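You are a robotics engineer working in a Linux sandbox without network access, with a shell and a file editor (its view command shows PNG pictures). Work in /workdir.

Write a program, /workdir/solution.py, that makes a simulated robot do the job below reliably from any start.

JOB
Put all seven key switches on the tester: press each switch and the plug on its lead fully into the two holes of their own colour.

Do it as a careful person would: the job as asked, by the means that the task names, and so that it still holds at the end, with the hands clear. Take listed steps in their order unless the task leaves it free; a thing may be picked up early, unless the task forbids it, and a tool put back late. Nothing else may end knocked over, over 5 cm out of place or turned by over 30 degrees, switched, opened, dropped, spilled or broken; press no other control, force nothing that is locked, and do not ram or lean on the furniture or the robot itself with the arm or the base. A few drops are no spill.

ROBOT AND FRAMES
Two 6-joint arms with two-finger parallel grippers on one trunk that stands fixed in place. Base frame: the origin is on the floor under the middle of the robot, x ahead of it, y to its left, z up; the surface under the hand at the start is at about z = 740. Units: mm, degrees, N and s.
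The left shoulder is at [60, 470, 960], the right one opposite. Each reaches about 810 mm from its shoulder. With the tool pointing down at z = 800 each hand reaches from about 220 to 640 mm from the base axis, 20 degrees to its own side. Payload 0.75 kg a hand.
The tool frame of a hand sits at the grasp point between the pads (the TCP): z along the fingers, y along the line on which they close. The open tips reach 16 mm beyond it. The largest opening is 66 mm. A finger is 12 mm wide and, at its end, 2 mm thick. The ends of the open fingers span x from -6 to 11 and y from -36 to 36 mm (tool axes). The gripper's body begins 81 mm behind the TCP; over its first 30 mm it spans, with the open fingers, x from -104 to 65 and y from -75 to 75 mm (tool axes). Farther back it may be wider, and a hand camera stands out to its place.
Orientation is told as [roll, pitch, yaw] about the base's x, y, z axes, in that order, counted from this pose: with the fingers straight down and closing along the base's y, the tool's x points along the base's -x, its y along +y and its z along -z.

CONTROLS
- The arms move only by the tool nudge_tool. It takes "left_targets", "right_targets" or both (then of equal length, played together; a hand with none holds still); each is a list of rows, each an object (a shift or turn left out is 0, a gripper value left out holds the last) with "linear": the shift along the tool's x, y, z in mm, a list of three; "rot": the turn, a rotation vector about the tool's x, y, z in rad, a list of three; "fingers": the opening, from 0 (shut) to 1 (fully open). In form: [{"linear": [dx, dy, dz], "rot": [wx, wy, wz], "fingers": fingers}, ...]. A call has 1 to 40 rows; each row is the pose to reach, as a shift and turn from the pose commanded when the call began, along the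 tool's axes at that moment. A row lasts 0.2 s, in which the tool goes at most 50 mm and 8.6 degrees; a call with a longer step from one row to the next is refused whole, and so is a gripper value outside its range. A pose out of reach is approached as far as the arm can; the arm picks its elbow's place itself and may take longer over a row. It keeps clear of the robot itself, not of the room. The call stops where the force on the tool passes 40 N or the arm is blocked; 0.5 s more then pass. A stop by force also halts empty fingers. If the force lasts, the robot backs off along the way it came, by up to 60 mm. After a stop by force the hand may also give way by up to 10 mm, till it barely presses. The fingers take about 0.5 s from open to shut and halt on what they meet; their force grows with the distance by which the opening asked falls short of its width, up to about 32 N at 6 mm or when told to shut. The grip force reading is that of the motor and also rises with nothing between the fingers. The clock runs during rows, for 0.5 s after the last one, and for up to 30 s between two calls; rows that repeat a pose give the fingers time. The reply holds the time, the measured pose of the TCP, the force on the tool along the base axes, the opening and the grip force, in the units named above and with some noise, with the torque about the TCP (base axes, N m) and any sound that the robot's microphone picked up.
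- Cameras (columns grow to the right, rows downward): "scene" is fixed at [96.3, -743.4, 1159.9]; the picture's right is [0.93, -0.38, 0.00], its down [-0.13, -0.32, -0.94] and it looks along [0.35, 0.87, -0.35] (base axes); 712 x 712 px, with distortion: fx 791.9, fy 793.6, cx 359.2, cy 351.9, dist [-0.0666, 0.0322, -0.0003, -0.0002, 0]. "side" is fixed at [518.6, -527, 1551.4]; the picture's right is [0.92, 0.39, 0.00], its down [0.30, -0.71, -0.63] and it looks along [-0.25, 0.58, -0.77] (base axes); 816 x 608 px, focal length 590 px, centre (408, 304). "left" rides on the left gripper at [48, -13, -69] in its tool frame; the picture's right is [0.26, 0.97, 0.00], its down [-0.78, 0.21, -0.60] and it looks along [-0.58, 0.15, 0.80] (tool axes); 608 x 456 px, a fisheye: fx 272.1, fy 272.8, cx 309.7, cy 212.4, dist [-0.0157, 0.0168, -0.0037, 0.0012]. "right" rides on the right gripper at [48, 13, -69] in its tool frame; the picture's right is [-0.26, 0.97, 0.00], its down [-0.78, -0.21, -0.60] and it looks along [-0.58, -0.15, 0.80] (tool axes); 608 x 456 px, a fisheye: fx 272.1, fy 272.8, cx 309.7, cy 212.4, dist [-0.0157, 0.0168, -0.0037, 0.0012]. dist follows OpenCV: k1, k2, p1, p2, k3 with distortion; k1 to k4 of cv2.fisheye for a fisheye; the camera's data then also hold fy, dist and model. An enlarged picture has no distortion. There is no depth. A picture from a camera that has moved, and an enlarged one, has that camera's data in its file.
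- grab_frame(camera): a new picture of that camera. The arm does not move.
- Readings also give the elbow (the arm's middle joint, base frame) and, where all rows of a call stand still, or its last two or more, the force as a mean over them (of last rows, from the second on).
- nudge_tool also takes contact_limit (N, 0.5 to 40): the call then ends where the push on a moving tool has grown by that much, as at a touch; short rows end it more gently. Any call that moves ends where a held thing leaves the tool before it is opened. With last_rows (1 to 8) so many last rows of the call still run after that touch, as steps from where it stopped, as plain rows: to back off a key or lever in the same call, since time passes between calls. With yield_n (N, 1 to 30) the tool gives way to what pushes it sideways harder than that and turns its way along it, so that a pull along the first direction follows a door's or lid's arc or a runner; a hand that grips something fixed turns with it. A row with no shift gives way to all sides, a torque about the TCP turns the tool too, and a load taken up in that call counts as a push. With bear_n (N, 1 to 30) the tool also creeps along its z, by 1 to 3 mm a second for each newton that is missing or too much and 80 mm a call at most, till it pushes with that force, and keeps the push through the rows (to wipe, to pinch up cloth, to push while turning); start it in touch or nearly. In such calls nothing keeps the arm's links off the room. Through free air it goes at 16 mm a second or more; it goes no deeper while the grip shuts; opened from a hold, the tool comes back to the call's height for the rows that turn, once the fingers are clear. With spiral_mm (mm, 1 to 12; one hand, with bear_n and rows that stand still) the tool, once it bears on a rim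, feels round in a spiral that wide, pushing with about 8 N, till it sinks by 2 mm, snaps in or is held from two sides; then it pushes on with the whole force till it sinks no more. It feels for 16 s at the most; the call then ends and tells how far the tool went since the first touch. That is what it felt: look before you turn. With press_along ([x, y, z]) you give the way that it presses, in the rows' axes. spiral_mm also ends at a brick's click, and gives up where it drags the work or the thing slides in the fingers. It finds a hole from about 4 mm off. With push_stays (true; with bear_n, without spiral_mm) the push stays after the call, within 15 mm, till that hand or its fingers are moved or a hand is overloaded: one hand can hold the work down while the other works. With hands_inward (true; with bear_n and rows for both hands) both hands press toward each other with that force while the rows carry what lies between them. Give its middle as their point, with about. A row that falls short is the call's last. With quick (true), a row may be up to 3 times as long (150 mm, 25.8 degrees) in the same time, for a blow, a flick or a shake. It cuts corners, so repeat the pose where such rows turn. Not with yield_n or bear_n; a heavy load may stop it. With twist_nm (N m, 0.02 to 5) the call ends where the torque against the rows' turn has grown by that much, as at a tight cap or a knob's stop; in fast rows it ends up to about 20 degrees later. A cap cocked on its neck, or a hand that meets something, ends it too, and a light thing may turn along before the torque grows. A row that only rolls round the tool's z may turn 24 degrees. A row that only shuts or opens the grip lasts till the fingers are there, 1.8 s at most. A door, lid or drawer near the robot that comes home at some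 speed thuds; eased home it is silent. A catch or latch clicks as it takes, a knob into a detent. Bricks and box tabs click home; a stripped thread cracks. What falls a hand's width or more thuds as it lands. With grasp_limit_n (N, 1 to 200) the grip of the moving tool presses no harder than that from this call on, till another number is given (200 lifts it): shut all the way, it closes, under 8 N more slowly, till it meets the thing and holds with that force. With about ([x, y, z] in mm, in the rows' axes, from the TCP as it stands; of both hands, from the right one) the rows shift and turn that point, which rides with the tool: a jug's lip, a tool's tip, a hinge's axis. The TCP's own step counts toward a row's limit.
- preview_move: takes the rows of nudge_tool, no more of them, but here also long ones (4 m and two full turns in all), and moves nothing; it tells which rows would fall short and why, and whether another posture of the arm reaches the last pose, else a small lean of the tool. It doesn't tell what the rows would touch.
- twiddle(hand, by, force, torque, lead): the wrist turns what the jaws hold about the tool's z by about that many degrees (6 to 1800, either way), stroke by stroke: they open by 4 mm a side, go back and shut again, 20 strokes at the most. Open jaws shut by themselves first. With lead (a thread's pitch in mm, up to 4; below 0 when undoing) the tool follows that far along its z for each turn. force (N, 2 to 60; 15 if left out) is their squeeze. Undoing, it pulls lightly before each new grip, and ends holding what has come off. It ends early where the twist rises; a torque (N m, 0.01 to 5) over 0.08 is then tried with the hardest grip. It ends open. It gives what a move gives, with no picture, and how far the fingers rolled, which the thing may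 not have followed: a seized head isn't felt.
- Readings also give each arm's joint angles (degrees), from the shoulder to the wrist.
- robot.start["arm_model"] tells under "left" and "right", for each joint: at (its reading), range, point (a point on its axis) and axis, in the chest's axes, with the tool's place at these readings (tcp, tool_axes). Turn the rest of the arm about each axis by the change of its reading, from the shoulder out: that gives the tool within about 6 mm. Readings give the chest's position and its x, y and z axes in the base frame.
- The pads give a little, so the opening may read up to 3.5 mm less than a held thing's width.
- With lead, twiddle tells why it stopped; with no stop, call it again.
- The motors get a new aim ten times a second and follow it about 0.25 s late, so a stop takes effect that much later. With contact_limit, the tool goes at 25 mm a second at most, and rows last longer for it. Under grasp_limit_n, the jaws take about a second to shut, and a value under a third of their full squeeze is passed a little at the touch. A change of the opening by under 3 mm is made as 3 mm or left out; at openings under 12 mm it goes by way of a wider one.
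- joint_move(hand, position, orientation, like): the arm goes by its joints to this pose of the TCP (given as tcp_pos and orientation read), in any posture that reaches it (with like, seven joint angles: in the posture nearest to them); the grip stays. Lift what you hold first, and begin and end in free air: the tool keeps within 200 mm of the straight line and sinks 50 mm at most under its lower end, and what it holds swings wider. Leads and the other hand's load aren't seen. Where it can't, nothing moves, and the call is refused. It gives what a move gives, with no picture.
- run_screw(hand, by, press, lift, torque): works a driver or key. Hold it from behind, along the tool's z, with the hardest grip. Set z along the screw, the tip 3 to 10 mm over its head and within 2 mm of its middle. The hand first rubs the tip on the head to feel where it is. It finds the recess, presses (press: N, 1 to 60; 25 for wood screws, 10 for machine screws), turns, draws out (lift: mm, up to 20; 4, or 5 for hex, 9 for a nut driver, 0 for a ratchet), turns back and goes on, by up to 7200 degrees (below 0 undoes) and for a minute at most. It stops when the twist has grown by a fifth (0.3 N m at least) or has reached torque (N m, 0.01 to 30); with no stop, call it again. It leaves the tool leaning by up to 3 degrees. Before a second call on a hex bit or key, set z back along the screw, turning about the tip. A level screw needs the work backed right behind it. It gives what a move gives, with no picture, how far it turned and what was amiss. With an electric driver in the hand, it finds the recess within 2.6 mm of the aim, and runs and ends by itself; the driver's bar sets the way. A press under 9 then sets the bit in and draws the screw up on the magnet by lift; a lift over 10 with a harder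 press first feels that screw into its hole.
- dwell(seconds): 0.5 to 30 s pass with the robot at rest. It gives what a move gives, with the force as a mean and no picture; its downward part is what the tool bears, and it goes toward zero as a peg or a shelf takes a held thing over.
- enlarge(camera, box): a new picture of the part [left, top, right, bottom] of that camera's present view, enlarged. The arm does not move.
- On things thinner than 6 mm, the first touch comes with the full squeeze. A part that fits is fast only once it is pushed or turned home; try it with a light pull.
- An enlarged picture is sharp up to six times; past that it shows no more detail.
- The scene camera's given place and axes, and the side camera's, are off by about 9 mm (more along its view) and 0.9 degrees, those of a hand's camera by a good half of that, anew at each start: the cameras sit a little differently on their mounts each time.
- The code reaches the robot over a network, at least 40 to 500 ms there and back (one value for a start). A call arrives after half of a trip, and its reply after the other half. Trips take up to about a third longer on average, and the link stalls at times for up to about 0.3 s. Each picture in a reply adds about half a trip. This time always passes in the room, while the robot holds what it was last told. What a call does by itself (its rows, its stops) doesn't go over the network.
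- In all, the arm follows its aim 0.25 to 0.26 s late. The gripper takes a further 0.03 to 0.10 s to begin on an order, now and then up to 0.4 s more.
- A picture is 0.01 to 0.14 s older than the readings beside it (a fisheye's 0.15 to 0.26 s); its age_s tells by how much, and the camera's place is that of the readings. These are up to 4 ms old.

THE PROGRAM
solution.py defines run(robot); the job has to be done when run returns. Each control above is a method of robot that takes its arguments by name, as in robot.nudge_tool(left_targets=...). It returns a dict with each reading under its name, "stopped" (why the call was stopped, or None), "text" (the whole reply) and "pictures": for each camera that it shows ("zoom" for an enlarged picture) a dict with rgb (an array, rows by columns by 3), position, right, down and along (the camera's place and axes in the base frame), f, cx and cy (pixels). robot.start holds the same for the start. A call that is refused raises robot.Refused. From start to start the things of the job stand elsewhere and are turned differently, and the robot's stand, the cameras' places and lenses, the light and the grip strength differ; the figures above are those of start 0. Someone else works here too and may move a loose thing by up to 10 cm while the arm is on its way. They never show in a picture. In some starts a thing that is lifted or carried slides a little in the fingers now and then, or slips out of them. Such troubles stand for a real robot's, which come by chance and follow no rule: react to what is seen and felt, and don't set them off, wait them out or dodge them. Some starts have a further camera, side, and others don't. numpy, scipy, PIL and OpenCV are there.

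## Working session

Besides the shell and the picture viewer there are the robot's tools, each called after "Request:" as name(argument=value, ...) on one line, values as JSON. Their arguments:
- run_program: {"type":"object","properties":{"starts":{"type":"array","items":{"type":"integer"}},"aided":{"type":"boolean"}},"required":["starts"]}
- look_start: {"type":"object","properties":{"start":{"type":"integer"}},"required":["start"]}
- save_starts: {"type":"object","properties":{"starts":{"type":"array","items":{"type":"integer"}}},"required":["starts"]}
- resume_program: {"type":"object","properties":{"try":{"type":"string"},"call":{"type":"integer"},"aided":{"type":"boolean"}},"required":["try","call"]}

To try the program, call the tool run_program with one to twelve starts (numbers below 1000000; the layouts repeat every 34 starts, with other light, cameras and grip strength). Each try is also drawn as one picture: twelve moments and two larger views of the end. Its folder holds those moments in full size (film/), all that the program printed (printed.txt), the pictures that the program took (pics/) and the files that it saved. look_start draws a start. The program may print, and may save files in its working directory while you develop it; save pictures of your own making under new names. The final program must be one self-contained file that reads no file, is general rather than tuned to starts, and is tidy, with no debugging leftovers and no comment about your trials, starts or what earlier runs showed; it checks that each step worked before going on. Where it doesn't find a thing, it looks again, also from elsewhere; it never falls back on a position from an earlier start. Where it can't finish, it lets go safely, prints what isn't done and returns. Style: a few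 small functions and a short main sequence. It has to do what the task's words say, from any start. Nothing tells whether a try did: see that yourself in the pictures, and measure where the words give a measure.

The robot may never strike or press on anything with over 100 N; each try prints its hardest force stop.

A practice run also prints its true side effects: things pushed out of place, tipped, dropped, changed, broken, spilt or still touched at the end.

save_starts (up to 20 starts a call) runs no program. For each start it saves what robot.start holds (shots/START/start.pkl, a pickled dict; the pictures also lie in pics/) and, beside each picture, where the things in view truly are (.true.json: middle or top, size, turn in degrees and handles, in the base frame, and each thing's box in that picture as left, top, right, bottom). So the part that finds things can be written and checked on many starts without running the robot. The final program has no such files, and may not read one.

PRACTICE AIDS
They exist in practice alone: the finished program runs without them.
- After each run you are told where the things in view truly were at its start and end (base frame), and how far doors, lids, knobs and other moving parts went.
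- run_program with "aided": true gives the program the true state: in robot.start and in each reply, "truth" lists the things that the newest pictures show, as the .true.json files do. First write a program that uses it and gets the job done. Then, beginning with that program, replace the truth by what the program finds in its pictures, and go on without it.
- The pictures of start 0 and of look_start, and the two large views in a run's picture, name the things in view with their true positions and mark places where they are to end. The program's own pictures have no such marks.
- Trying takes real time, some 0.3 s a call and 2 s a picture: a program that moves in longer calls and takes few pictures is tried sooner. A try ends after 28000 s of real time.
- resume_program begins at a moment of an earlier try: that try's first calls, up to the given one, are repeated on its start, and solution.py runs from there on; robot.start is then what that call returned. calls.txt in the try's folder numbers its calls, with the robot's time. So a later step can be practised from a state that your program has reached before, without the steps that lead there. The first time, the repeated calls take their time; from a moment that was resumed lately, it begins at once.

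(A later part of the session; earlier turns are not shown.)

```bash
cd /workdir; cat src/a_geometry.py src/b_vision.py src/c_fingers.py
```

```text
"""Put seven key switches, and the plugs on their leads, into the tester.

The hand cameras are calibrated on their own fingers and located on the tester's
panels; parts are fitted as solid models.  Poses are 4x4 matrices, in mm.
"""
from collections import defaultdict, namedtuple

import cv2
import numpy as np
from scipy.spatial import ConvexHull, cKDTree
from scipy.spatial.transform import Rotation

inv, norm = np.linalg.inv, np.linalg.norm
RANDOM = np.random.default_rng(0)


# ---------------------------------------------------------------- geometry

def pose(rotation=None, position=(0, 0, 0)):
    result = np.eye(4)
    result[:3, :3] = np.eye(3) if rotation is None else rotation
    result[:3, 3] = position
    return result


def shift(x=0., y=0., z=0.):
    return pose(None, (x, y, z))


def turn(axis, degrees):
    return pose(Rotation.from_euler(axis, degrees, degrees=True).as_matrix())


def turn_each(axis, angles):
    return np.array([turn(axis, angle) for angle in angles])


def flat(x, y, z, yaw):
    return shift(x, y, z) @ turn('z', yaw)


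def heading(frame):
    return np.degrees(np.arctan2(frame[1, 0], frame[0, 0]))


def from_twist(twist):
    """Poses from rows of (shift in mm, rotation vector in degrees)."""
    twist = np.asarray(twist, float)
    result = np.zeros(twist.shape[:-1] + (4, 4))
    result[..., :3, :3] = Rotation.from_rotvec(np.radians(twist[..., 3:])).as_matrix()
    result[..., :3, 3], result[..., 3, 3] = twist[..., :3], 1
    return result


def to_twist(frame):
    return np.r_[frame[:3, 3], np.degrees(Rotation.from_matrix(frame[:3, :3]).as_rotvec())]


def apply(frame, points):
    return np.asarray(points, float) @ np.swapaxes(frame[..., :3, :3], -1, -2) + frame[..., None, :3, 3]


def unit(vectors):
    return vectors / (norm(vectors, axis=-1, keepdims=True) + 1e-12)


def along(start, end, count, margin=.1):
    share = np.linspace(margin, 1 - margin, count)[:, None]
    return np.array(start, float) * (1 - share) + np.array(end, float) * share


def ramp(value, low, high):
    return np.clip((value - low) / (high - low), 0, 1)


def between(start, end, length, angle):
    """Even steps from one pose to another, none longer than length and angle; the last is the end."""
    twist = to_twist(inv(start) @ end)
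    count = int(max(norm(twist[:3]) / length, norm(twist[3:]) / angle)) + 1
    return list(start @ from_twist(np.arange(1, count + 1)[:, None] / count * twist))


# ---------------------------------------------------------------- pictures and model fitting

HUES = {'red': (-16, 11), 'orange': (15, 36), 'yellow': (40, 70), 'green': (105, 160),
        'blue': (200, 238), 'purple': (252, 305)}


class View:
    """A hand camera's picture, with its lens and a few per-pixel measures."""

    def __init__(self, picture):
        self.rgb = cv2.GaussianBlur(picture['rgb'].astype(np.float32), (0, 0), .7)
        self.focal = np.array([picture['f'], picture.get('fy', picture['f'])])
        self.lens = picture['dist'] if picture.get('model') == 'fisheye' else None
        self.centre = np.array([picture['cx'], picture['cy']]) - .5
        self.given = pose(Rotation.from_matrix(
            np.array([picture['right'], picture['down'], picture['along']]).T).as_matrix(), picture['position'])
        self.hue, self.saturation, self.value = cv2.split(cv2.cvtColor(self.rgb, cv2.COLOR_RGB2HSV))
        self.grey = ramp(-self.saturation, -.36, -.22)
        self.tints = {}

    def tint(self, colour):
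        """How much each pixel looks like that colour, from 0 to 1."""
        if colour not in self.tints:
            if colour == 'white':
                self.tints[colour] = self.grey * ramp(self.value, 110, 170)
            else:
                low, high = HUES[colour]
                off = np.abs((self.hue - (low + high) / 2 + 180) % 360 - 180) - (high - low) / 2
                self.tints[colour] = (ramp(-off, -4, 0) * ramp(self.saturation, .25, .42)
                                      * ramp(self.saturation * self.value, 14, 30))
        return self.tints[colour]

    def project(self, points):
        """Pixels of points given in camera axes."""
        radius = np.hypot(points[..., 0], points[..., 1]) + 1e-9
        angle = np.minimum(np.arctan2(radius, points[..., 2]), 1.5)
        if self.lens is None:
            bent = np.tan(angle)
        else:
            square, k = angle ** 2, self.lens
            bent = angle * (1 + square * (k[0] + square * (k[1] + square * (k[2] + square * k[3]))))
        return points[..., :2] * (bent / radius)[..., None] * self.focal + self.centre

    def rays(self, pixels):
        plane = (np.asarray(pixels, float) - self.centre) / self.focal
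        bent = norm(plane, axis=-1, keepdims=True) + 1e-9
        angle = np.arctan(bent)
        if self.lens is not None:
            table = np.linspace(0, 1.5, 100)
            angle = np.interp(bent, table * np.polyval(np.r_[self.lens[::-1], 1], table ** 2), table)
        return np.concatenate([plane / bent * np.sin(angle), np.cos(angle)], -1)

    def inside(self, pixels, margin=2):
        return ((pixels >= margin) & (pixels < np.array(self.value.shape[::-1]) - 1 - margin)).all(-1)


def sample(image, pixels):
    grid = pixels.astype(np.float32).reshape(-1, pixels.shape[-2], 2)
    return cv2.remap(image, grid, None, cv2.INTER_LINEAR).reshape(pixels.shape[:-1] + image.shape[2:])


def covariance(spread):
    """A pose's covariance, from itself or from six standard deviations."""
    return np.diag(np.square(spread) + 1e-8) if np.ndim(spread) == 1 else spread


def search(score, start, spread, rounds=7, count=300):
    """Cross-entropy search for the pose, near start, that scores best."""
    scale = np.linalg.cholesky(covariance(spread)).T
    mean, cover, best = np.zeros(6), np.eye(6), (-np.inf, start)
    for _ in range(rounds):
        tries = mean + RANDOM.standard_normal((count, 6)) @ np.linalg.cholesky(cover + 1e-6 * np.eye(6)).T
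        tries[0] = mean
        poses = start @ from_twist(tries @ scale)
        scores = score(poses) - .002 * (tries ** 2).sum(1)
        order = np.argsort(-scores)[:count // 10]
        if scores[order[0]] > best[0]:
            best = scores[order[0]], poses[order[0]]
        mean, cover = tries[order].mean(0), .8 * np.cov(tries[order].T) + .2 * cover
    return best[1], best[0]


def find_edges(view, frame, outline, reach):
    """Where the picture shows the edges of an outline: points, pixels, normals and strengths.

    An outline lists (points, tangents, outward directions, judge); the judge rates the step from
    the pixels just inside an edge to those just outside it.
    """
    gap, offsets, found = 2, np.arange(-reach, reach + .1, .5), []
    for points, tangents, outward, judge in outline:
        pixels = view.project(apply(frame, points))
        ahead = unit(view.project(apply(frame, points + .1 * tangents)) - pixels)
        normals = ahead[:, ::-1] * [1, -1]
        normals *= np.sign(((view.project(apply(frame, points + .1 * outward)) - pixels) * normals).sum(1))[:, None]
        seen = view.inside(pixels, reach + gap)
        if not seen.any():
            continue
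        points, pixels, normals = points[seen], pixels[seen], normals[seen]
        line = pixels[:, None] + offsets[:, None] * normals[:, None]
        inner, outer = line - gap * normals[:, None], line + gap * normals[:, None]
        rating = judge(inner, outer)
        step = norm(sample(view.rgb, line - normals[:, None]) - sample(view.rgb, line + normals[:, None]), axis=-1)
        pick = np.argmax(rating * np.sqrt(step) * (1 - .4 * (offsets / reach) ** 2), 1)
        rows = np.arange(len(pick))
        spot = line[rows, pick]
        for _ in range(2):
            colours = sample(view.rgb, spot[:, None] + np.linspace(-2.5, 2.5, 11)[:, None] * normals[:, None])
            across = colours[:, 0] - colours[:, -1]
            share = ((colours - colours[:, -1:]) * across[:, None]).sum(-1) / ((across ** 2).sum(-1)[:, None] + 1e-6)
            spot = spot + np.clip((share[:, 1:-1].sum(1) + .5) * .5 - 2.5, -1, 1)[:, None] * normals
        found.append((points, spot, normals, rating[rows, pick]))
    return [np.concatenate(column) for column in zip(*found)] if found else None


Fit = namedtuple('Fit', 'pose cover agree count')


def refine(view, start, prior, spread, outline, reaches):
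    """Fit a pose (model to camera) to the picture's edges, and tell what share of how many points agrees."""
    twist, nudges = to_twist(inv(prior) @ start), np.vstack([np.zeros(6), 1e-3 * np.eye(6)])
    stiffness = inv(covariance(spread))
    for reach in reaches:
        frame = prior @ from_twist(twist)
        edges = find_edges(view, frame, outline(frame), reach)
        if edges is None:
            return Fit(frame, covariance(spread), 0., 0.)
        points, spots, normals, strength = edges
        for width in np.array([1.5, 1, .7, .5, .4]) * max(reach, 4):
            misses = ((view.project(apply(prior @ from_twist(twist + nudges), points)) - spots) * normals).sum(-1)
            slopes = (misses[1:] - misses[0]).T / 1e-3
            trust = strength * np.clip(1 - (misses[0] / width) ** 2, 0, 1) ** 2
            weighted = slopes.T * trust / max(1, reach / 4) ** 2
            cover = inv(weighted @ slopes + stiffness)
            twist = twist - cover @ (weighted @ misses[0] + stiffness @ twist)
    agree = np.minimum(1, 3 * strength) * (np.abs(misses[0]) < 1.4)
    return Fit(prior @ from_twist(twist), cover, agree.mean(), len(agree))


def straight(start, end, outward, count, judge, margin=.1):
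    points = along(start, end, count, margin)
    return (points, np.broadcast_to(unit(points[-1] - points[0]), points.shape),
            np.broadcast_to(np.array(outward, float), points.shape), judge)


def restricted(outline, keep):
    """The outline with only those points that keep accepts."""
    if not outline:
        return outline
    kept = np.split(keep(np.vstack([edge[0] for edge in outline])), np.cumsum([len(edge[0]) for edge in outline]))
    return [(p[k], t[k], o[k], judge) for (p, t, o, judge), k in zip(outline, kept) if k.any()]


# ---------------------------------------------------------------- the fingers

# Corners of a finger in tool axes, with y counted outward from the gap.
FINGER = {'heel': (8.5, 0, 15.7), 'toe': (-1.2, 0, 15.5), 'outer heel': (8.5, 1.2, 15.7), 'outer toe': (-1.2, 1.2, 15.5),
          'back': (19.7, 5.9, -38.2), 'outer back': (20, 24.4, -38.2),
          'front': (-20.5, 5.4, -38.2), 'outer front': (-20.5, 24.4, -38.2)}


def finger(side, opening):
    return {name: np.array([x, side * (y + opening / 2), z]) for name, (x, y, z) in FINGER.items()}


def fit_fingers(view, mount, opening):
    """Where the tool truly is in the camera's axes, from the outline of the open fingers."""
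    shade = np.log(view.value + 12)

    def judge(inner, outer):
        return ramp(sample(shade, outer) - sample(shade, inner), .1, .8) * ramp(-sample(view.value, inner), -110, -60)

    outline = []
    for side in (-1, 1):
        at = finger(side, opening)
        outline += [straight(at['heel'], at['toe'], (0, 0, 1), 12, judge),
                    straight(at['toe'], at['front'], (-1, 0, 0), 24, judge, .04),
                    straight(at['outer heel'], (at['outer heel'] + at['outer back']) / 2, (0, side, 1), 20, judge, .04)]
    points, outward = (np.concatenate([edge[i] for edge in outline]) for i in (0, 2))

    def score(poses):
        return judge(view.project(apply(poses, points - 1.5 * outward)),
                     view.project(apply(poses, points + 1.5 * outward))).mean(1)

    rough = max((search(score, inv(mount), (5, 5, 5, .1, .1, .1), count=600) for _ in range(3)), key=lambda r: r[1])[0]
    return refine(view, rough, inv(mount), (6, 6, 6, .6, .6, .6), lambda _: outline, (10, 6, 3, 3))


def finger_solids(opening):
    """The corners of convex pieces that make up the fingers: blade, root and knuckle."""
    angles = np.linspace(0, 2 * np.pi, 12, endpoint=False)
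    for side in (-1, 1):
        knuckle = [(14 + 14 * np.cos(a), y, -43 + 14 * np.sin(a)) for a in angles for y in (7, 28)]
        root = [(x, y, z) for x in (-20, 22) for y in (7, 30) for z in (-38, -81)]
        for corners in (list(FINGER.values()), knuckle, root):
            yield (np.array(corners) + [0, opening / 2, 0]) * [1, side, 1]


def hidden_by_fingers(points, eye, opening):
    """Which points a finger hides from the eye (all in tool axes)."""
    hidden = np.zeros(len(points), bool)
    for corners in finger_solids(opening):
        planes = ConvexHull(corners).equations
        rates = (points - eye) @ planes[:, :3].T
        shares = -(planes[:, :3] @ eye + planes[:, 3]) / (rates + 1e-9)
        hidden |= np.where(rates < 0, shares, 0).max(1) < np.where(rates > 0, shares, .98).min(1).clip(max=.98)
    return hidden
```

```bash
cd /workdir; cat src/d_tester.py src/e_parts.py
```

```text
# ---------------------------------------------------------------- the tester
# Its frame lies in the middle of its face, at the height of the holes: x into the face, y to the left, z up.

STATIONS = dict(zip(('red', 'white', 'green', 'orange', 'blue', 'yellow', 'purple'), np.arange(3, -4, -1) * 84.))
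HOLE_SIDE = {'switch': 20., 'plug': -20.}
HOLE_RADIUS = {'switch': 6.4, 'plug': 3.15}
PANEL = dict(half=39.1, low=-25., high=25.4, top=35.1, near=4., far=26.)
TABLE, HOLE_HEIGHT = 740., 37.
TESTER_BOX = np.array([(0, -310, -HOLE_HEIGHT), (135, 310, PANEL['top'])])


def tester_outline(view):
    """The borders of the coloured panels and labels, and the holes."""
    size, outline = PANEL, []
    for colour, y in STATIONS.items():
        tint = view.grey if colour == 'white' else view.tint(colour)

        def border(inner, outer, tint=tint):
            lit = sample(view.value, outer) / (sample(view.value, inner) + 1)
            return sample(tint, inner) * sample(view.grey, outer) * ramp(lit, .45, .6)

        def faint(inner, outer):
            lit = sample(view.value, outer) / (sample(view.value, inner) + 1)
            return .5 * sample(view.grey, inner) * sample(view.grey, outer) * ramp(-lit, -.99, -.94) * ramp(lit, .7, .8)

        def rim(inner, outer, tint=tint):
            lit = sample(view.value, outer + (outer - inner) * .7) / (sample(view.value, inner) + 1)
            return ramp(lit, 1.5, 2.2) * sample(tint, outer + (outer - inner) * .7)

        judge, half = faint if colour == 'white' else border, size['half']
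        for sign, z in ((-1, size['low']), (1, size['high'])):
            outline += [straight((0, y - half, z), (0, y + half, z), (0, 0, sign), 18, judge, .04),
                        straight((0, y + sign * half, size['low']), (0, y + sign * half, size['high']),
                                 (0, sign, 0), 14, judge, .06)]
        if colour != 'white':
            for sign, x in ((-1, size['near']), (1, size['far'])):
                outline.append(straight((x, y - 35, size['top']), (x, y + 35, size['top']), (sign, 0, 0), 6, border))
        angles = np.linspace(0, 2 * np.pi, 10, endpoint=False)
        ring = np.c_[0 * angles, np.cos(angles), np.sin(angles)]
        for kind, radius in HOLE_RADIUS.items():
            outline.append(([0, y + HOLE_SIDE[kind], 0] + radius * ring, np.cross(ring, [1, 0, 0]), ring, rim))
    return outline


def tester_score(view, poses):
    """How well the panels' colours are where each of these poses (tester to camera) puts them."""
    on = np.array([(0, y, z) for y in (-35, -10, 10, 35) for z in (-20, 20)]
                  + [(15, y, PANEL['top']) for y in (-34, 0, 34)])
    off = np.array([(0, y, z) for y in (-44, 44) for z in (-12, 12)] + [(0, y, z) for y in (-20, 20) for z in (-30, 30)]
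                   + [(32, 0, PANEL['top'])])
    total = 0
    for colour, y in STATIONS.items():
        if colour != 'white':
            seen = sample(view.tint(colour), view.project(apply(poses, np.vstack([on, off]) + [0, y, 0])))
            total = total + (seen[:, :len(on)].sum(1) - seen[:, len(on):].sum(1)) / len(on)
    return total / 2


def behind_box(box, frame, points, eye, margin):
    """Which points lie in a box (two corners, in this frame) or behind it, seen from the eye."""
    rays = (points.reshape(-1, 3) - eye) @ frame[:3, :3]
    shares = (box + [[-margin], [margin]] - apply(inv(frame), [eye]))[:, None] / (rays + 1e-9)
    return (shares.min(0).max(-1) < np.minimum(shares.max(0).min(-1), 1)).reshape(points.shape[:-1])


# ---------------------------------------------------------------- switches and plugs
# A part's frame lies in the middle of its coloured body, with x toward its tip.

class Shape:
    """A rounded box with round pieces (from x, radius, to x, radius, look) on its axis."""

    def __init__(self, half, bevel, rounds):
        self.half, self.bevel, self.rounds = np.array(half), bevel, rounds
        self.seat, self.tip = rounds[-1][0], rounds[-1][2]
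        self.box = np.array([(rounds[0][0], *-self.half[1:]), (self.seat, *self.half[1:])])

    def contains(self, points):
        inside = norm(np.maximum(np.abs(points) - self.half + self.bevel, 0), axis=-1) < self.bevel
        x, radius = points[..., 0], np.hypot(points[..., 1], points[..., 2])
        for x0, r0, x1, r1, _ in self.rounds:
            inside |= (x > x0) & (x < x1) & (radius < np.interp(x, (x0, x1), (r0, r1)))
        return inside

    def hides(self, points, eye):
        return self.contains(points[:, None] + np.arange(1, 50)[:, None] * unit(eye - points)[:, None]).any(1)

    def box_rims(self, eye):
        core, axes = self.half - self.bevel, np.eye(3)
        for i, j, k in ((0, 1, 2), (1, 2, 0), (2, 0, 1)):
            for a, b in ((-1, -1), (-1, 1), (1, -1), (1, 1)):
                if (a * eye[j] > self.half[j]) != (b * eye[k] > self.half[k]):
                    diagonal = a * axes[j] + b * axes[k]
                    outward = unit(np.cross(axes[i], eye - diagonal * core))
                    outward *= np.sign(outward @ diagonal)
                    middle = diagonal * core + self.bevel * outward
                    points = along(middle - axes[i] * core, middle + axes[i] * core, int(core[i]) + 2, .06)
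                    yield points, 0 * points + axes[i], 0 * points + outward, 'body'

    def round_rims(self, eye):
        toward, distance = np.arctan2(eye[2], eye[1]), np.hypot(eye[1], eye[2])
        for x0, r0, x1, r1, look in self.rounds:
            graze = np.arccos(np.clip((r0 + (r1 - r0) * (eye[0] - x0) / (x1 - x0)) / distance, -1, 1))
            for angle in (toward - graze, toward + graze):
                outward = np.array([0, np.cos(angle), np.sin(angle)])
                points = along([x0, 0, 0] + r0 * outward, [x1, 0, 0] + r1 * outward, int(x1 - x0) // 2 + 1, .15)
                yield points, 0 * points + unit(points[-1] - points[0]), 0 * points + outward, look
            if look == 'relief' and eye[0] < x1 or look == 'metal':
                facing = look == 'metal' and eye[0] > x1
                angles = toward + (np.pi + (np.pi - graze) * np.linspace(-.6, .6, 7) if facing
                                   else graze * np.linspace(-.6, .6, 7))
                ring = np.c_[0 * angles, np.cos(angles), np.sin(angles)]
                yield ([x1, 0, 0] + (r1 - (look == 'metal') * .6) * ring, np.cross(ring, [1, 0, 0]),
                       0 * ring + [1, 0, 0], look)

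    def rims(self, eye):
        """The visible silhouettes of the pieces: points, tangents, outward directions and look."""
        for points, tangents, outward, look in (*self.box_rims(eye), *self.round_rims(eye)):
            seen = ~self.hides(points + .5 * outward, eye)
            if seen.any():
                yield points[seen], tangents[seen], outward[seen], look


SHAPES = {'switch': Shape((11, 10, 10), 1.5, [(-18, 2.8, -11, 4, 'relief'), (11, 8.65, 22.3, 8.65, 'collar'),
                                             (22.3, 9.2, 25, 9.2, 'nut'), (25, 6.3, 38, 6.3, 'metal')]),
          'plug': Shape((14, 6.5, 6.5), 1.5, [(-22, 2.8, -14, 4, 'relief'), (14, 2.85, 24, 2.85, 'metal')])}
PARTS = {(colour, kind) for colour in STATIONS for kind in SHAPES}


def part_outline(view, frame, colour, kind):
    """The edges that a part shows at that pose (part to camera)."""
    tint = view.tint(colour)

    def brighter(inner, outer):
        return np.log((sample(view.value, inner) + 10) / (sample(view.value, outer) + 10))

    def body(inner, outer):
        if colour == 'white':
            return sample(view.grey, inner) * ramp(np.abs(brighter(inner, outer)), .05, .4)
        other = np.maximum(1 - sample(tint, outer), .6 * ramp(np.abs(brighter(inner, outer)), .1, .5))
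        return np.maximum(sample(tint, inner), ramp(sample(view.value, inner), 225, 250)) * other

    judges = {'body': body,
              'relief': lambda inner, outer: .7 * ramp(-brighter(inner, outer), .1, .6) * (1 - sample(tint, inner)),
              'collar': lambda inner, outer: .6 * ramp(brighter(inner, outer), .05, .5) * sample(view.grey, inner),
              'metal': lambda inner, outer: .4 * ramp(np.abs(brighter(inner, outer)), .05, .5)}
    return [(p, t, o, judges[look]) for p, t, o, look in SHAPES[kind].rims(inv(frame)[:3, 3]) if look in judges]


def part_score(view, poses, colour, kind):
    """How well a part would fill its colour's patch at each of these poses (part to camera)."""
    shape, tint, axes = SHAPES[kind], view.tint(colour), np.eye(3)
    eyes, total, length = inv(poses)[:, :3, 3], 0, 1e-6

    def seen(image, points):
        return sample(image, view.project(apply(poses, points))).mean(1)

    for i, j, k in ((0, 1, 2), (1, 2, 0), (2, 0, 1)):
        for a, b in ((-1, -1), (-1, 1), (1, -1), (1, 1)):
            rim = shape.half[i] * ((a * eyes[:, j] > shape.half[j]) != (b * eyes[:, k] > shape.half[k]))
            if rim.any():
                diagonal = a * axes[j] + b * axes[k]
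                points = (diagonal + np.array([[-.7], [0], [.7]]) * axes[i]) * shape.half
                total = total + rim * (seen(tint, points - 2.2 * diagonal) - seen(tint, points + 1.8 * diagonal))
                length = length + rim
    rear, front = -shape.half[0], shape.half[0]
    behind, ahead = [(rear - d, 0, 0) for d in (3, 5, 7)], [(front + d, 0, 0) for d in (4, 6, 8)]
    lead = np.max([seen(tint, [(rear - d, y, -1.) for d in (11, 15)]) for y in (-1.5, 1.5)], 0)
    contrast = np.log((seen(view.value * view.grey, ahead) + 30) / (seen(view.value * view.grey, behind) + 30))
    return total / length + .15 * lead + .12 * np.clip(contrast, -1, 1) - .1 * seen(tint, [(shape.tip + 3, 0, 0)])


def lying_parts(view, camera, colour, ground, free):
    """Ways to read this colour's patches on the free points of a 2 mm grid as parts: (kind, score, pose)."""
    patch = cv2.blur(sample(view.tint(colour), view.project(apply(inv(camera), ground))) * free, (6, 6))
    eye = inv(camera)
    grid = from_twist([(x, y, 0, 0, 0, a) for x in (-5, 0, 5) for y in (-5, 0, 5) for a in range(0, 360, 15)])
    patch = cv2.GaussianBlur(patch, (0, 0), 1.5)
    for _ in range(8 if colour == 'white' else 4):
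        spot = ground.reshape(-1, 3)[patch.argmax()]
        if patch.max() < .35:
            break
        patch[norm(ground - spot, axis=-1) < 16] = 0
        for kind, shape in SHAPES.items():
            def score(poses):
                return part_score(view, eye @ poses, colour, kind)

            poses = shift(*spot[:2], TABLE + shape.half[2]) @ grid
            best = poses[score(poses).argmax()]
            best, rating = max((search(score, best @ turn('z', flip), (3, 3, 0, 0, 0, 10), 3, 100) for flip in (0, 180)),
                               key=lambda fit: fit[1])
            yield kind, rating, best
```

```bash
cd /workdir; cat src/f_arm.py
```

```text
# ---------------------------------------------------------------- the arms

JOINTS = [0, 1, 3, 4, 5, 6]
DOWN = pose(np.diag([-1., 1., -1.]))
OPEN, WRIST, STRETCH = 66., 200., 606.
STIFFNESS = np.array([2.8, 7., 7.3, 1.27, 3.5, .6])


class Trouble(Exception):
    """A step did not work out; the job may be taken up again from what is seen."""


def hand(yaw, pitch, roll=0.):
    """A hand that leans forward by pitch, toward the heading yaw."""
    return turn('ZXY', [yaw, roll, -pitch]) @ DOWN


def read_pose(reply, side):
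    return shift(*reply[side + '_tcp_pos']) @ turn('xyz', reply[side + '_orientation']) @ DOWN


class Chain:
    """The kinematics of one arm, with joints in degrees."""

    def __init__(self, start, side):
        model, chest = start['arm_model'][side], pose(np.array(start['chest axes']).T, start['chest position'])
        self.zero, self.limits = np.array(model['at'])[JOINTS], np.array(model['range'])[JOINTS]
        self.points = apply(chest, np.array(model['point'])[JOINTS])
        self.axes = unit(np.array(model['axis'])[JOINTS] @ chest[:3, :3].T)
        self.end = chest @ pose(Rotation.from_matrix(np.array(model['tool_axes']).T).as_matrix(), model['tcp'])

    def links(self, joints):
        frames = [np.eye(4)]
        for axis, point, angle in zip(self.axes, self.points, np.radians(joints - self.zero)):
            rotation = cv2.Rodrigues(axis * angle)[0]
            frames.append(frames[-1] @ pose(rotation, point - rotation @ point))
        return np.array(frames[1:])

    def forward(self, joints):
        return self.links(joints)[-1] @ self.end

    def jacobian(self, joints):
        """The tool's motion (mm and degrees, base axes) for a degree of each joint, and its pose."""
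        links = self.links(joints)
        tool, axes = links[-1] @ self.end, (links[:, :3, :3] @ self.axes[..., None])[..., 0]
        arms = tool[:3, 3] - apply(links, self.points[:, None])[:, 0]
        return np.vstack([np.radians(np.cross(axes, arms)).T, axes.T]), tool

    def misses(self, target, joints, weight):
        slopes, tool = self.jacobian(joints)
        weights = np.array([1, 1, 1, weight, weight, weight])
        twist = np.degrees(cv2.Rodrigues(target[:3, :3] @ tool[:3, :3].T)[0].ravel())
        return slopes * weights[:, None], np.r_[target[:3, 3] - tool[:3, 3], twist] * weights

    def blend(self, target, joints):
        """The joints that best agree with the rounded readings of both the tool and the joints."""
        slopes, miss = self.misses(target, joints, 2.)
        return joints + np.linalg.solve(slopes.T @ slopes + 4 * np.eye(6), slopes.T @ miss)

    def inverse(self, target, joints):
        for _ in range(40):
            slopes, miss = self.misses(target, joints, 3.)
            if np.abs(miss).max() < .01:
                break
            step = np.linalg.solve(slopes.T @ slopes + .01 * np.eye(6), slopes.T @ miss)
            joints = np.clip(joints + step * min(1, 15 / np.abs(step).max()), *self.limits.T)
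        return joints


class Knowledge:
    """Where the tester stands (x, y, yaw) and how far each joint is from its reading, as a Kalman filter;
    also the seated parts, each with the move that seated it, and the piece of table that is sure to be there."""

    OFFSETS = {'left': slice(3, 9), 'right': slice(9, 15)}

    def __init__(self):
        self.state = np.r_[480., np.zeros(14)]
        self.cover = np.diag(np.r_[30, 30, 5, [.7, .7, .7, 2.2, 2.2, 2.5] * 2] ** 2)
        self.seated, self.table = {}, None

    def tester(self, state=None):
        x, y, yaw = (self.state if state is None else state)[:3]
        return flat(x, y, TABLE + HOLE_HEIGHT, yaw)

    def seat(self, colour, kind):
        """Where a part is when it is home."""
        return self.tester() @ shift(-SHAPES[kind].seat, STATIONS[colour] + HOLE_SIDE[kind], 0)

    def loosen(self, part, spread):
        self.cover[part, part] += np.diag(np.square(spread))

    @staticmethod
    def slopes(predict, state):
        back = inv(predict(state))
        return np.array([to_twist(back @ predict(state + step)) for step in 1e-3 * np.eye(15)]).T / 1e-3

    def expect(self, predict):
        slopes = self.slopes(predict, self.state)
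        return predict(self.state), slopes @ self.cover @ slopes.T

    def learn(self, predict, fit):
        state = self.state
        for _ in range(3):
            slopes = self.slopes(predict, state)
            gain = self.cover @ slopes.T @ inv(slopes @ self.cover @ slopes.T + fit.cover)
            state = self.state + gain @ (to_twist(inv(predict(state)) @ fit.pose) + slopes @ (state - self.state))
        self.state, self.cover = state, self.cover - gain @ slopes @ self.cover


class Arm:
    """One arm with its camera.  Its poses are true ones; friction and sag are made up for, joint by joint."""

    def __init__(self, robot, side, known):
        self.robot, self.side, self.known = robot, side, known
        self.chain, self.lens = Chain(robot.start, side), View(robot.start['pictures'][side])
        self.nominal = inv(read_pose(robot.start, side)) @ self.lens.given
        self.mount = inv(fit_fingers(self.lens, self.nominal, OPEN).pose)
        self.lags = np.array([[-.15, -2.6, -.55, -.1, -.1, -.1], [.15, -.35, .05, .1, .1, .1]])
        self.aim, self.sighted, self.kind, self.held = None, None, None, None
        self.shunned = defaultdict(float)
        self.read(robot.start)

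    def read(self, reply):
        self.angles = reply[self.side + '_joint angles']
        self.joints = self.chain.blend(read_pose(reply, self.side), np.array(self.angles)[JOINTS])
        self.opening, self.force = reply[self.side + '_opening'], np.array(reply[self.side + '_ft_force'])
        self.stopped = reply['stopped'] or ('out of reach' if 'out of reach' in reply['text'] else None)
        self.snapped = 'snap' in reply['text']

    def offsets(self, state=None):
        return (self.known.state if state is None else state)[Knowledge.OFFSETS[self.side]]

    def tool(self, state=None):
        return self.chain.forward(self.joints + self.offsets(state))

    def camera(self, state=None):
        return self.tool(state) @ self.mount

    def joints_for(self, target, near=None):
        return self.chain.inverse(target, (self.joints if near is None else near) + self.offsets()) - self.offsets()

    def wrist(self, tools):
        return tools[..., :3, 3] - WRIST * tools[..., :3, 2] - self.chain.points[1]

    def strain(self, tools):
        """How near each low pose is to a stretched arm, a straight wrist, a joint's stop or the robot's
        platform; over 1 is too near."""
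        wrist = self.wrist(tools)
        reach, out = norm(wrist, axis=-1), unit(wrist * [1, 1, 0])
        slope = (np.arcsin(wrist[..., 2] / reach) - np.arccos(np.minimum(reach / STRETCH, 1)))[..., None]
        down = (tools[..., :3, 2] * (out * np.sin(slope) - [0, 0, 1] * np.cos(slope))).sum(-1)
        aside = np.abs(np.cross(out, tools[..., :3, 2])[..., 2])
        bend = np.degrees(np.where(down > 0, np.hypot(down, aside), aside + down))
        twist = np.degrees(np.arccos(np.clip(np.cross(out, tools[..., :3, 1])[..., 2], -1, 1)))
        room = tools[..., 0, 3] - np.maximum(241 + 85 * tools[..., 0, 2], 206 + 36 * np.abs(tools[..., 0, 1]))
        return np.max([(reach - 485) / 100, (32 - bend) / 22, (twist - 90) / 55, (140 - wrist[..., 0]) / 70,
                       (45 - room) / 30], 0)

    def drawn_in(self, tool, reach=590):
        wrist = self.wrist(tool)
        spare = np.sqrt(max(reach ** 2 - wrist[2] ** 2, 0)) - norm(wrist[:2])
        return shift(*unit(wrist[:2]) * min(spare, 0)) @ tool

    def anchor(self):
        """Give the arm an absolute command, from which all later rows are counted."""
        aim = self.joints + self.lags.mean(0)
        command = self.chain.forward(aim)
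        angles = Rotation.from_matrix((command @ DOWN)[:3, :3]).as_euler('xyz', degrees=True)
        self.read(self.robot.joint_move(hand=self.side, position=command[:3, 3].tolist(),
                                        orientation=angles.tolist(), like=self.angles))
        self.aim = aim

    def send(self, aims, opening=None):
        """Play these aims of the joints, a row each."""
        if self.aim is None:
            self.anchor()
        poses = [self.chain.forward(self.aim)]
        for aim in aims:
            poses += between(poses[-1], self.chain.forward(aim), 45, 8)
        self.aim = None
        for first in range(1, len(poses), 40):
            twists = [to_twist(inv(poses[first - 1]) @ frame) for frame in poses[first:first + 40]]
            rows = [dict(linear=twist[:3].tolist(), rot=np.radians(twist[3:]).tolist(),
                         **({} if opening is None else {'fingers': opening / OPEN})) for twist in twists]
            self.read(self.robot.nudge_tool(**{self.side + '_targets': rows}))
            if self.stopped:
                raise Trouble(f'the {self.side} arm was stopped: {self.stopped}')
        self.aim = aims[-1]

    def follow(self, *waypoints, opening=None, pace=25):
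        """Go straight from waypoint to waypoint, then ease the joints so that they do not creep."""
        path, here = [self.joints], self.tool()
        for target in waypoints:
            for frame in between(here, target, pace, 5):
                path.append(self.joints_for(self.drawn_in(frame), path[-1]))
            here = target
        ways = np.clip(np.diff(path, axis=0) / .03, -1, 1)
        aims = path[1:] + self.lags.mean(0) + ways * (self.lags[1] - self.lags[0]) / 2
        self.send([*aims, aims[-1], aims[-1], path[-1] + self.lags.mean(0)], opening)
        short = np.clip(path[-1] - self.joints, -.5, .5)
        self.lags += [.1, .4, .2, 0, 0, 0] * short * [ways[-1] < -.99, ways[-1] > .99]
        self.lags[1] = np.maximum(self.lags[1], self.lags[0])

    def press(self, target, point, force):
        """Head for the target with the joints wound up so far that they exert this force at the point."""
        joints = self.joints_for(target)
        slopes, tool = self.chain.jacobian(joints + self.offsets())
        torques = (np.degrees(slopes[:3]).T @ force + slopes[3:].T @ np.cross(point - tool[:3, 3], force)) / 1000
        way = np.clip((joints - self.joints) / .1, -1, 1)
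        self.ease(joints + self.lags.mean(0) + way * (self.lags[1] - self.lags[0]) / 2 + torques / STIFFNESS)

    def ease(self, aim=None):
        """Take the joints' aims slowly to these, or else to where the arm bears on nothing."""
        aim = self.joints + self.lags.mean(0) if aim is None else aim
        self.send([*np.linspace(aim if self.aim is None else self.aim, aim, 5)[1:], aim, aim])

    def grip(self, opening):
        self.send([self.joints + self.lags.mean(0)] * 4, opening)

    def look(self, points, margin=8):
        """An enlarged picture of the region that holds these points."""
        pixels = self.lens.project(apply(inv(self.camera()), points))
        size = np.array(self.lens.value.shape[::-1])
        low = np.clip(pixels.min(0) - margin, 0, size - 60)
        high = np.clip(pixels.max(0) + margin, low + 60, size)
        view = View(self.robot.enlarge(camera=self.side, box=[int(v) for v in (*low, *high)])['pictures']['zoom'])
        self.joints = self.chain.inverse(view.given @ inv(self.nominal), self.joints)
        return view

    def in_sight(self, points, others=()):
        """Which points neither a finger nor one of these parts, given as (kind, pose), hides from the camera."""
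        hidden = [behind_box(SHAPES[kind].box, frame, points, self.camera()[:3, 3], 1) for kind, frame in others]
        return ~np.any([hidden_by_fingers(apply(inv(self.tool()), points), self.mount[:3, 3], self.opening), *hidden], 0)

    def sight_tester(self, view, least=8):
        """Correct what is known of arm and tester from the panels in this picture, if they fit; returns the fit."""
        known = self.known
        known.loosen(slice(0, 3), (.5, .5, .1))
        if self.sighted is not None:
            drift = .02 + .004 * min(norm(self.joints - self.sighted), 40)
            known.loosen(Knowledge.OFFSETS[self.side], drift * np.array([.5, .5, .5, 1, 1, 1]))
        self.sighted = self.joints

        def predict(state):
            return inv(self.camera(state)) @ known.tester(state)

        prior, cover = known.expect(predict)
        cover = 4 * cover + covariance((.5, .5, .5, .05, .05, .05))
        parts = [(key[1], known.seat(*key)) for key in known.seated]
        parts += [] if self.held is None else [(self.kind, self.tool() @ self.held)]
        outline = restricted(tester_outline(view), lambda points: view.inside(view.project(apply(prior, points)), -40))
        outline = restricted(outline, lambda points: self.in_sight(apply(known.tester(), points), parts))
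        outline = restricted(outline, lambda points: (points[:, 0] == 0) | (inv(prior)[2, 3] > PANEL['top'] + 35))
        fit = refine(view, prior, prior, cover, lambda _: outline, (12, 6, 3, 3))
        if fit.agree < .55:
            rough = search(lambda poses: tester_score(view, poses), prior, cover / 2, 10)[0]
            fit = max(fit, refine(view, rough, prior, cover, lambda _: outline, (8, 5, 3, 3)), key=lambda f: f.agree)
        if fit.agree > .45 and fit.agree * fit.count > least:
            known.learn(predict, fit)
        return fit
```

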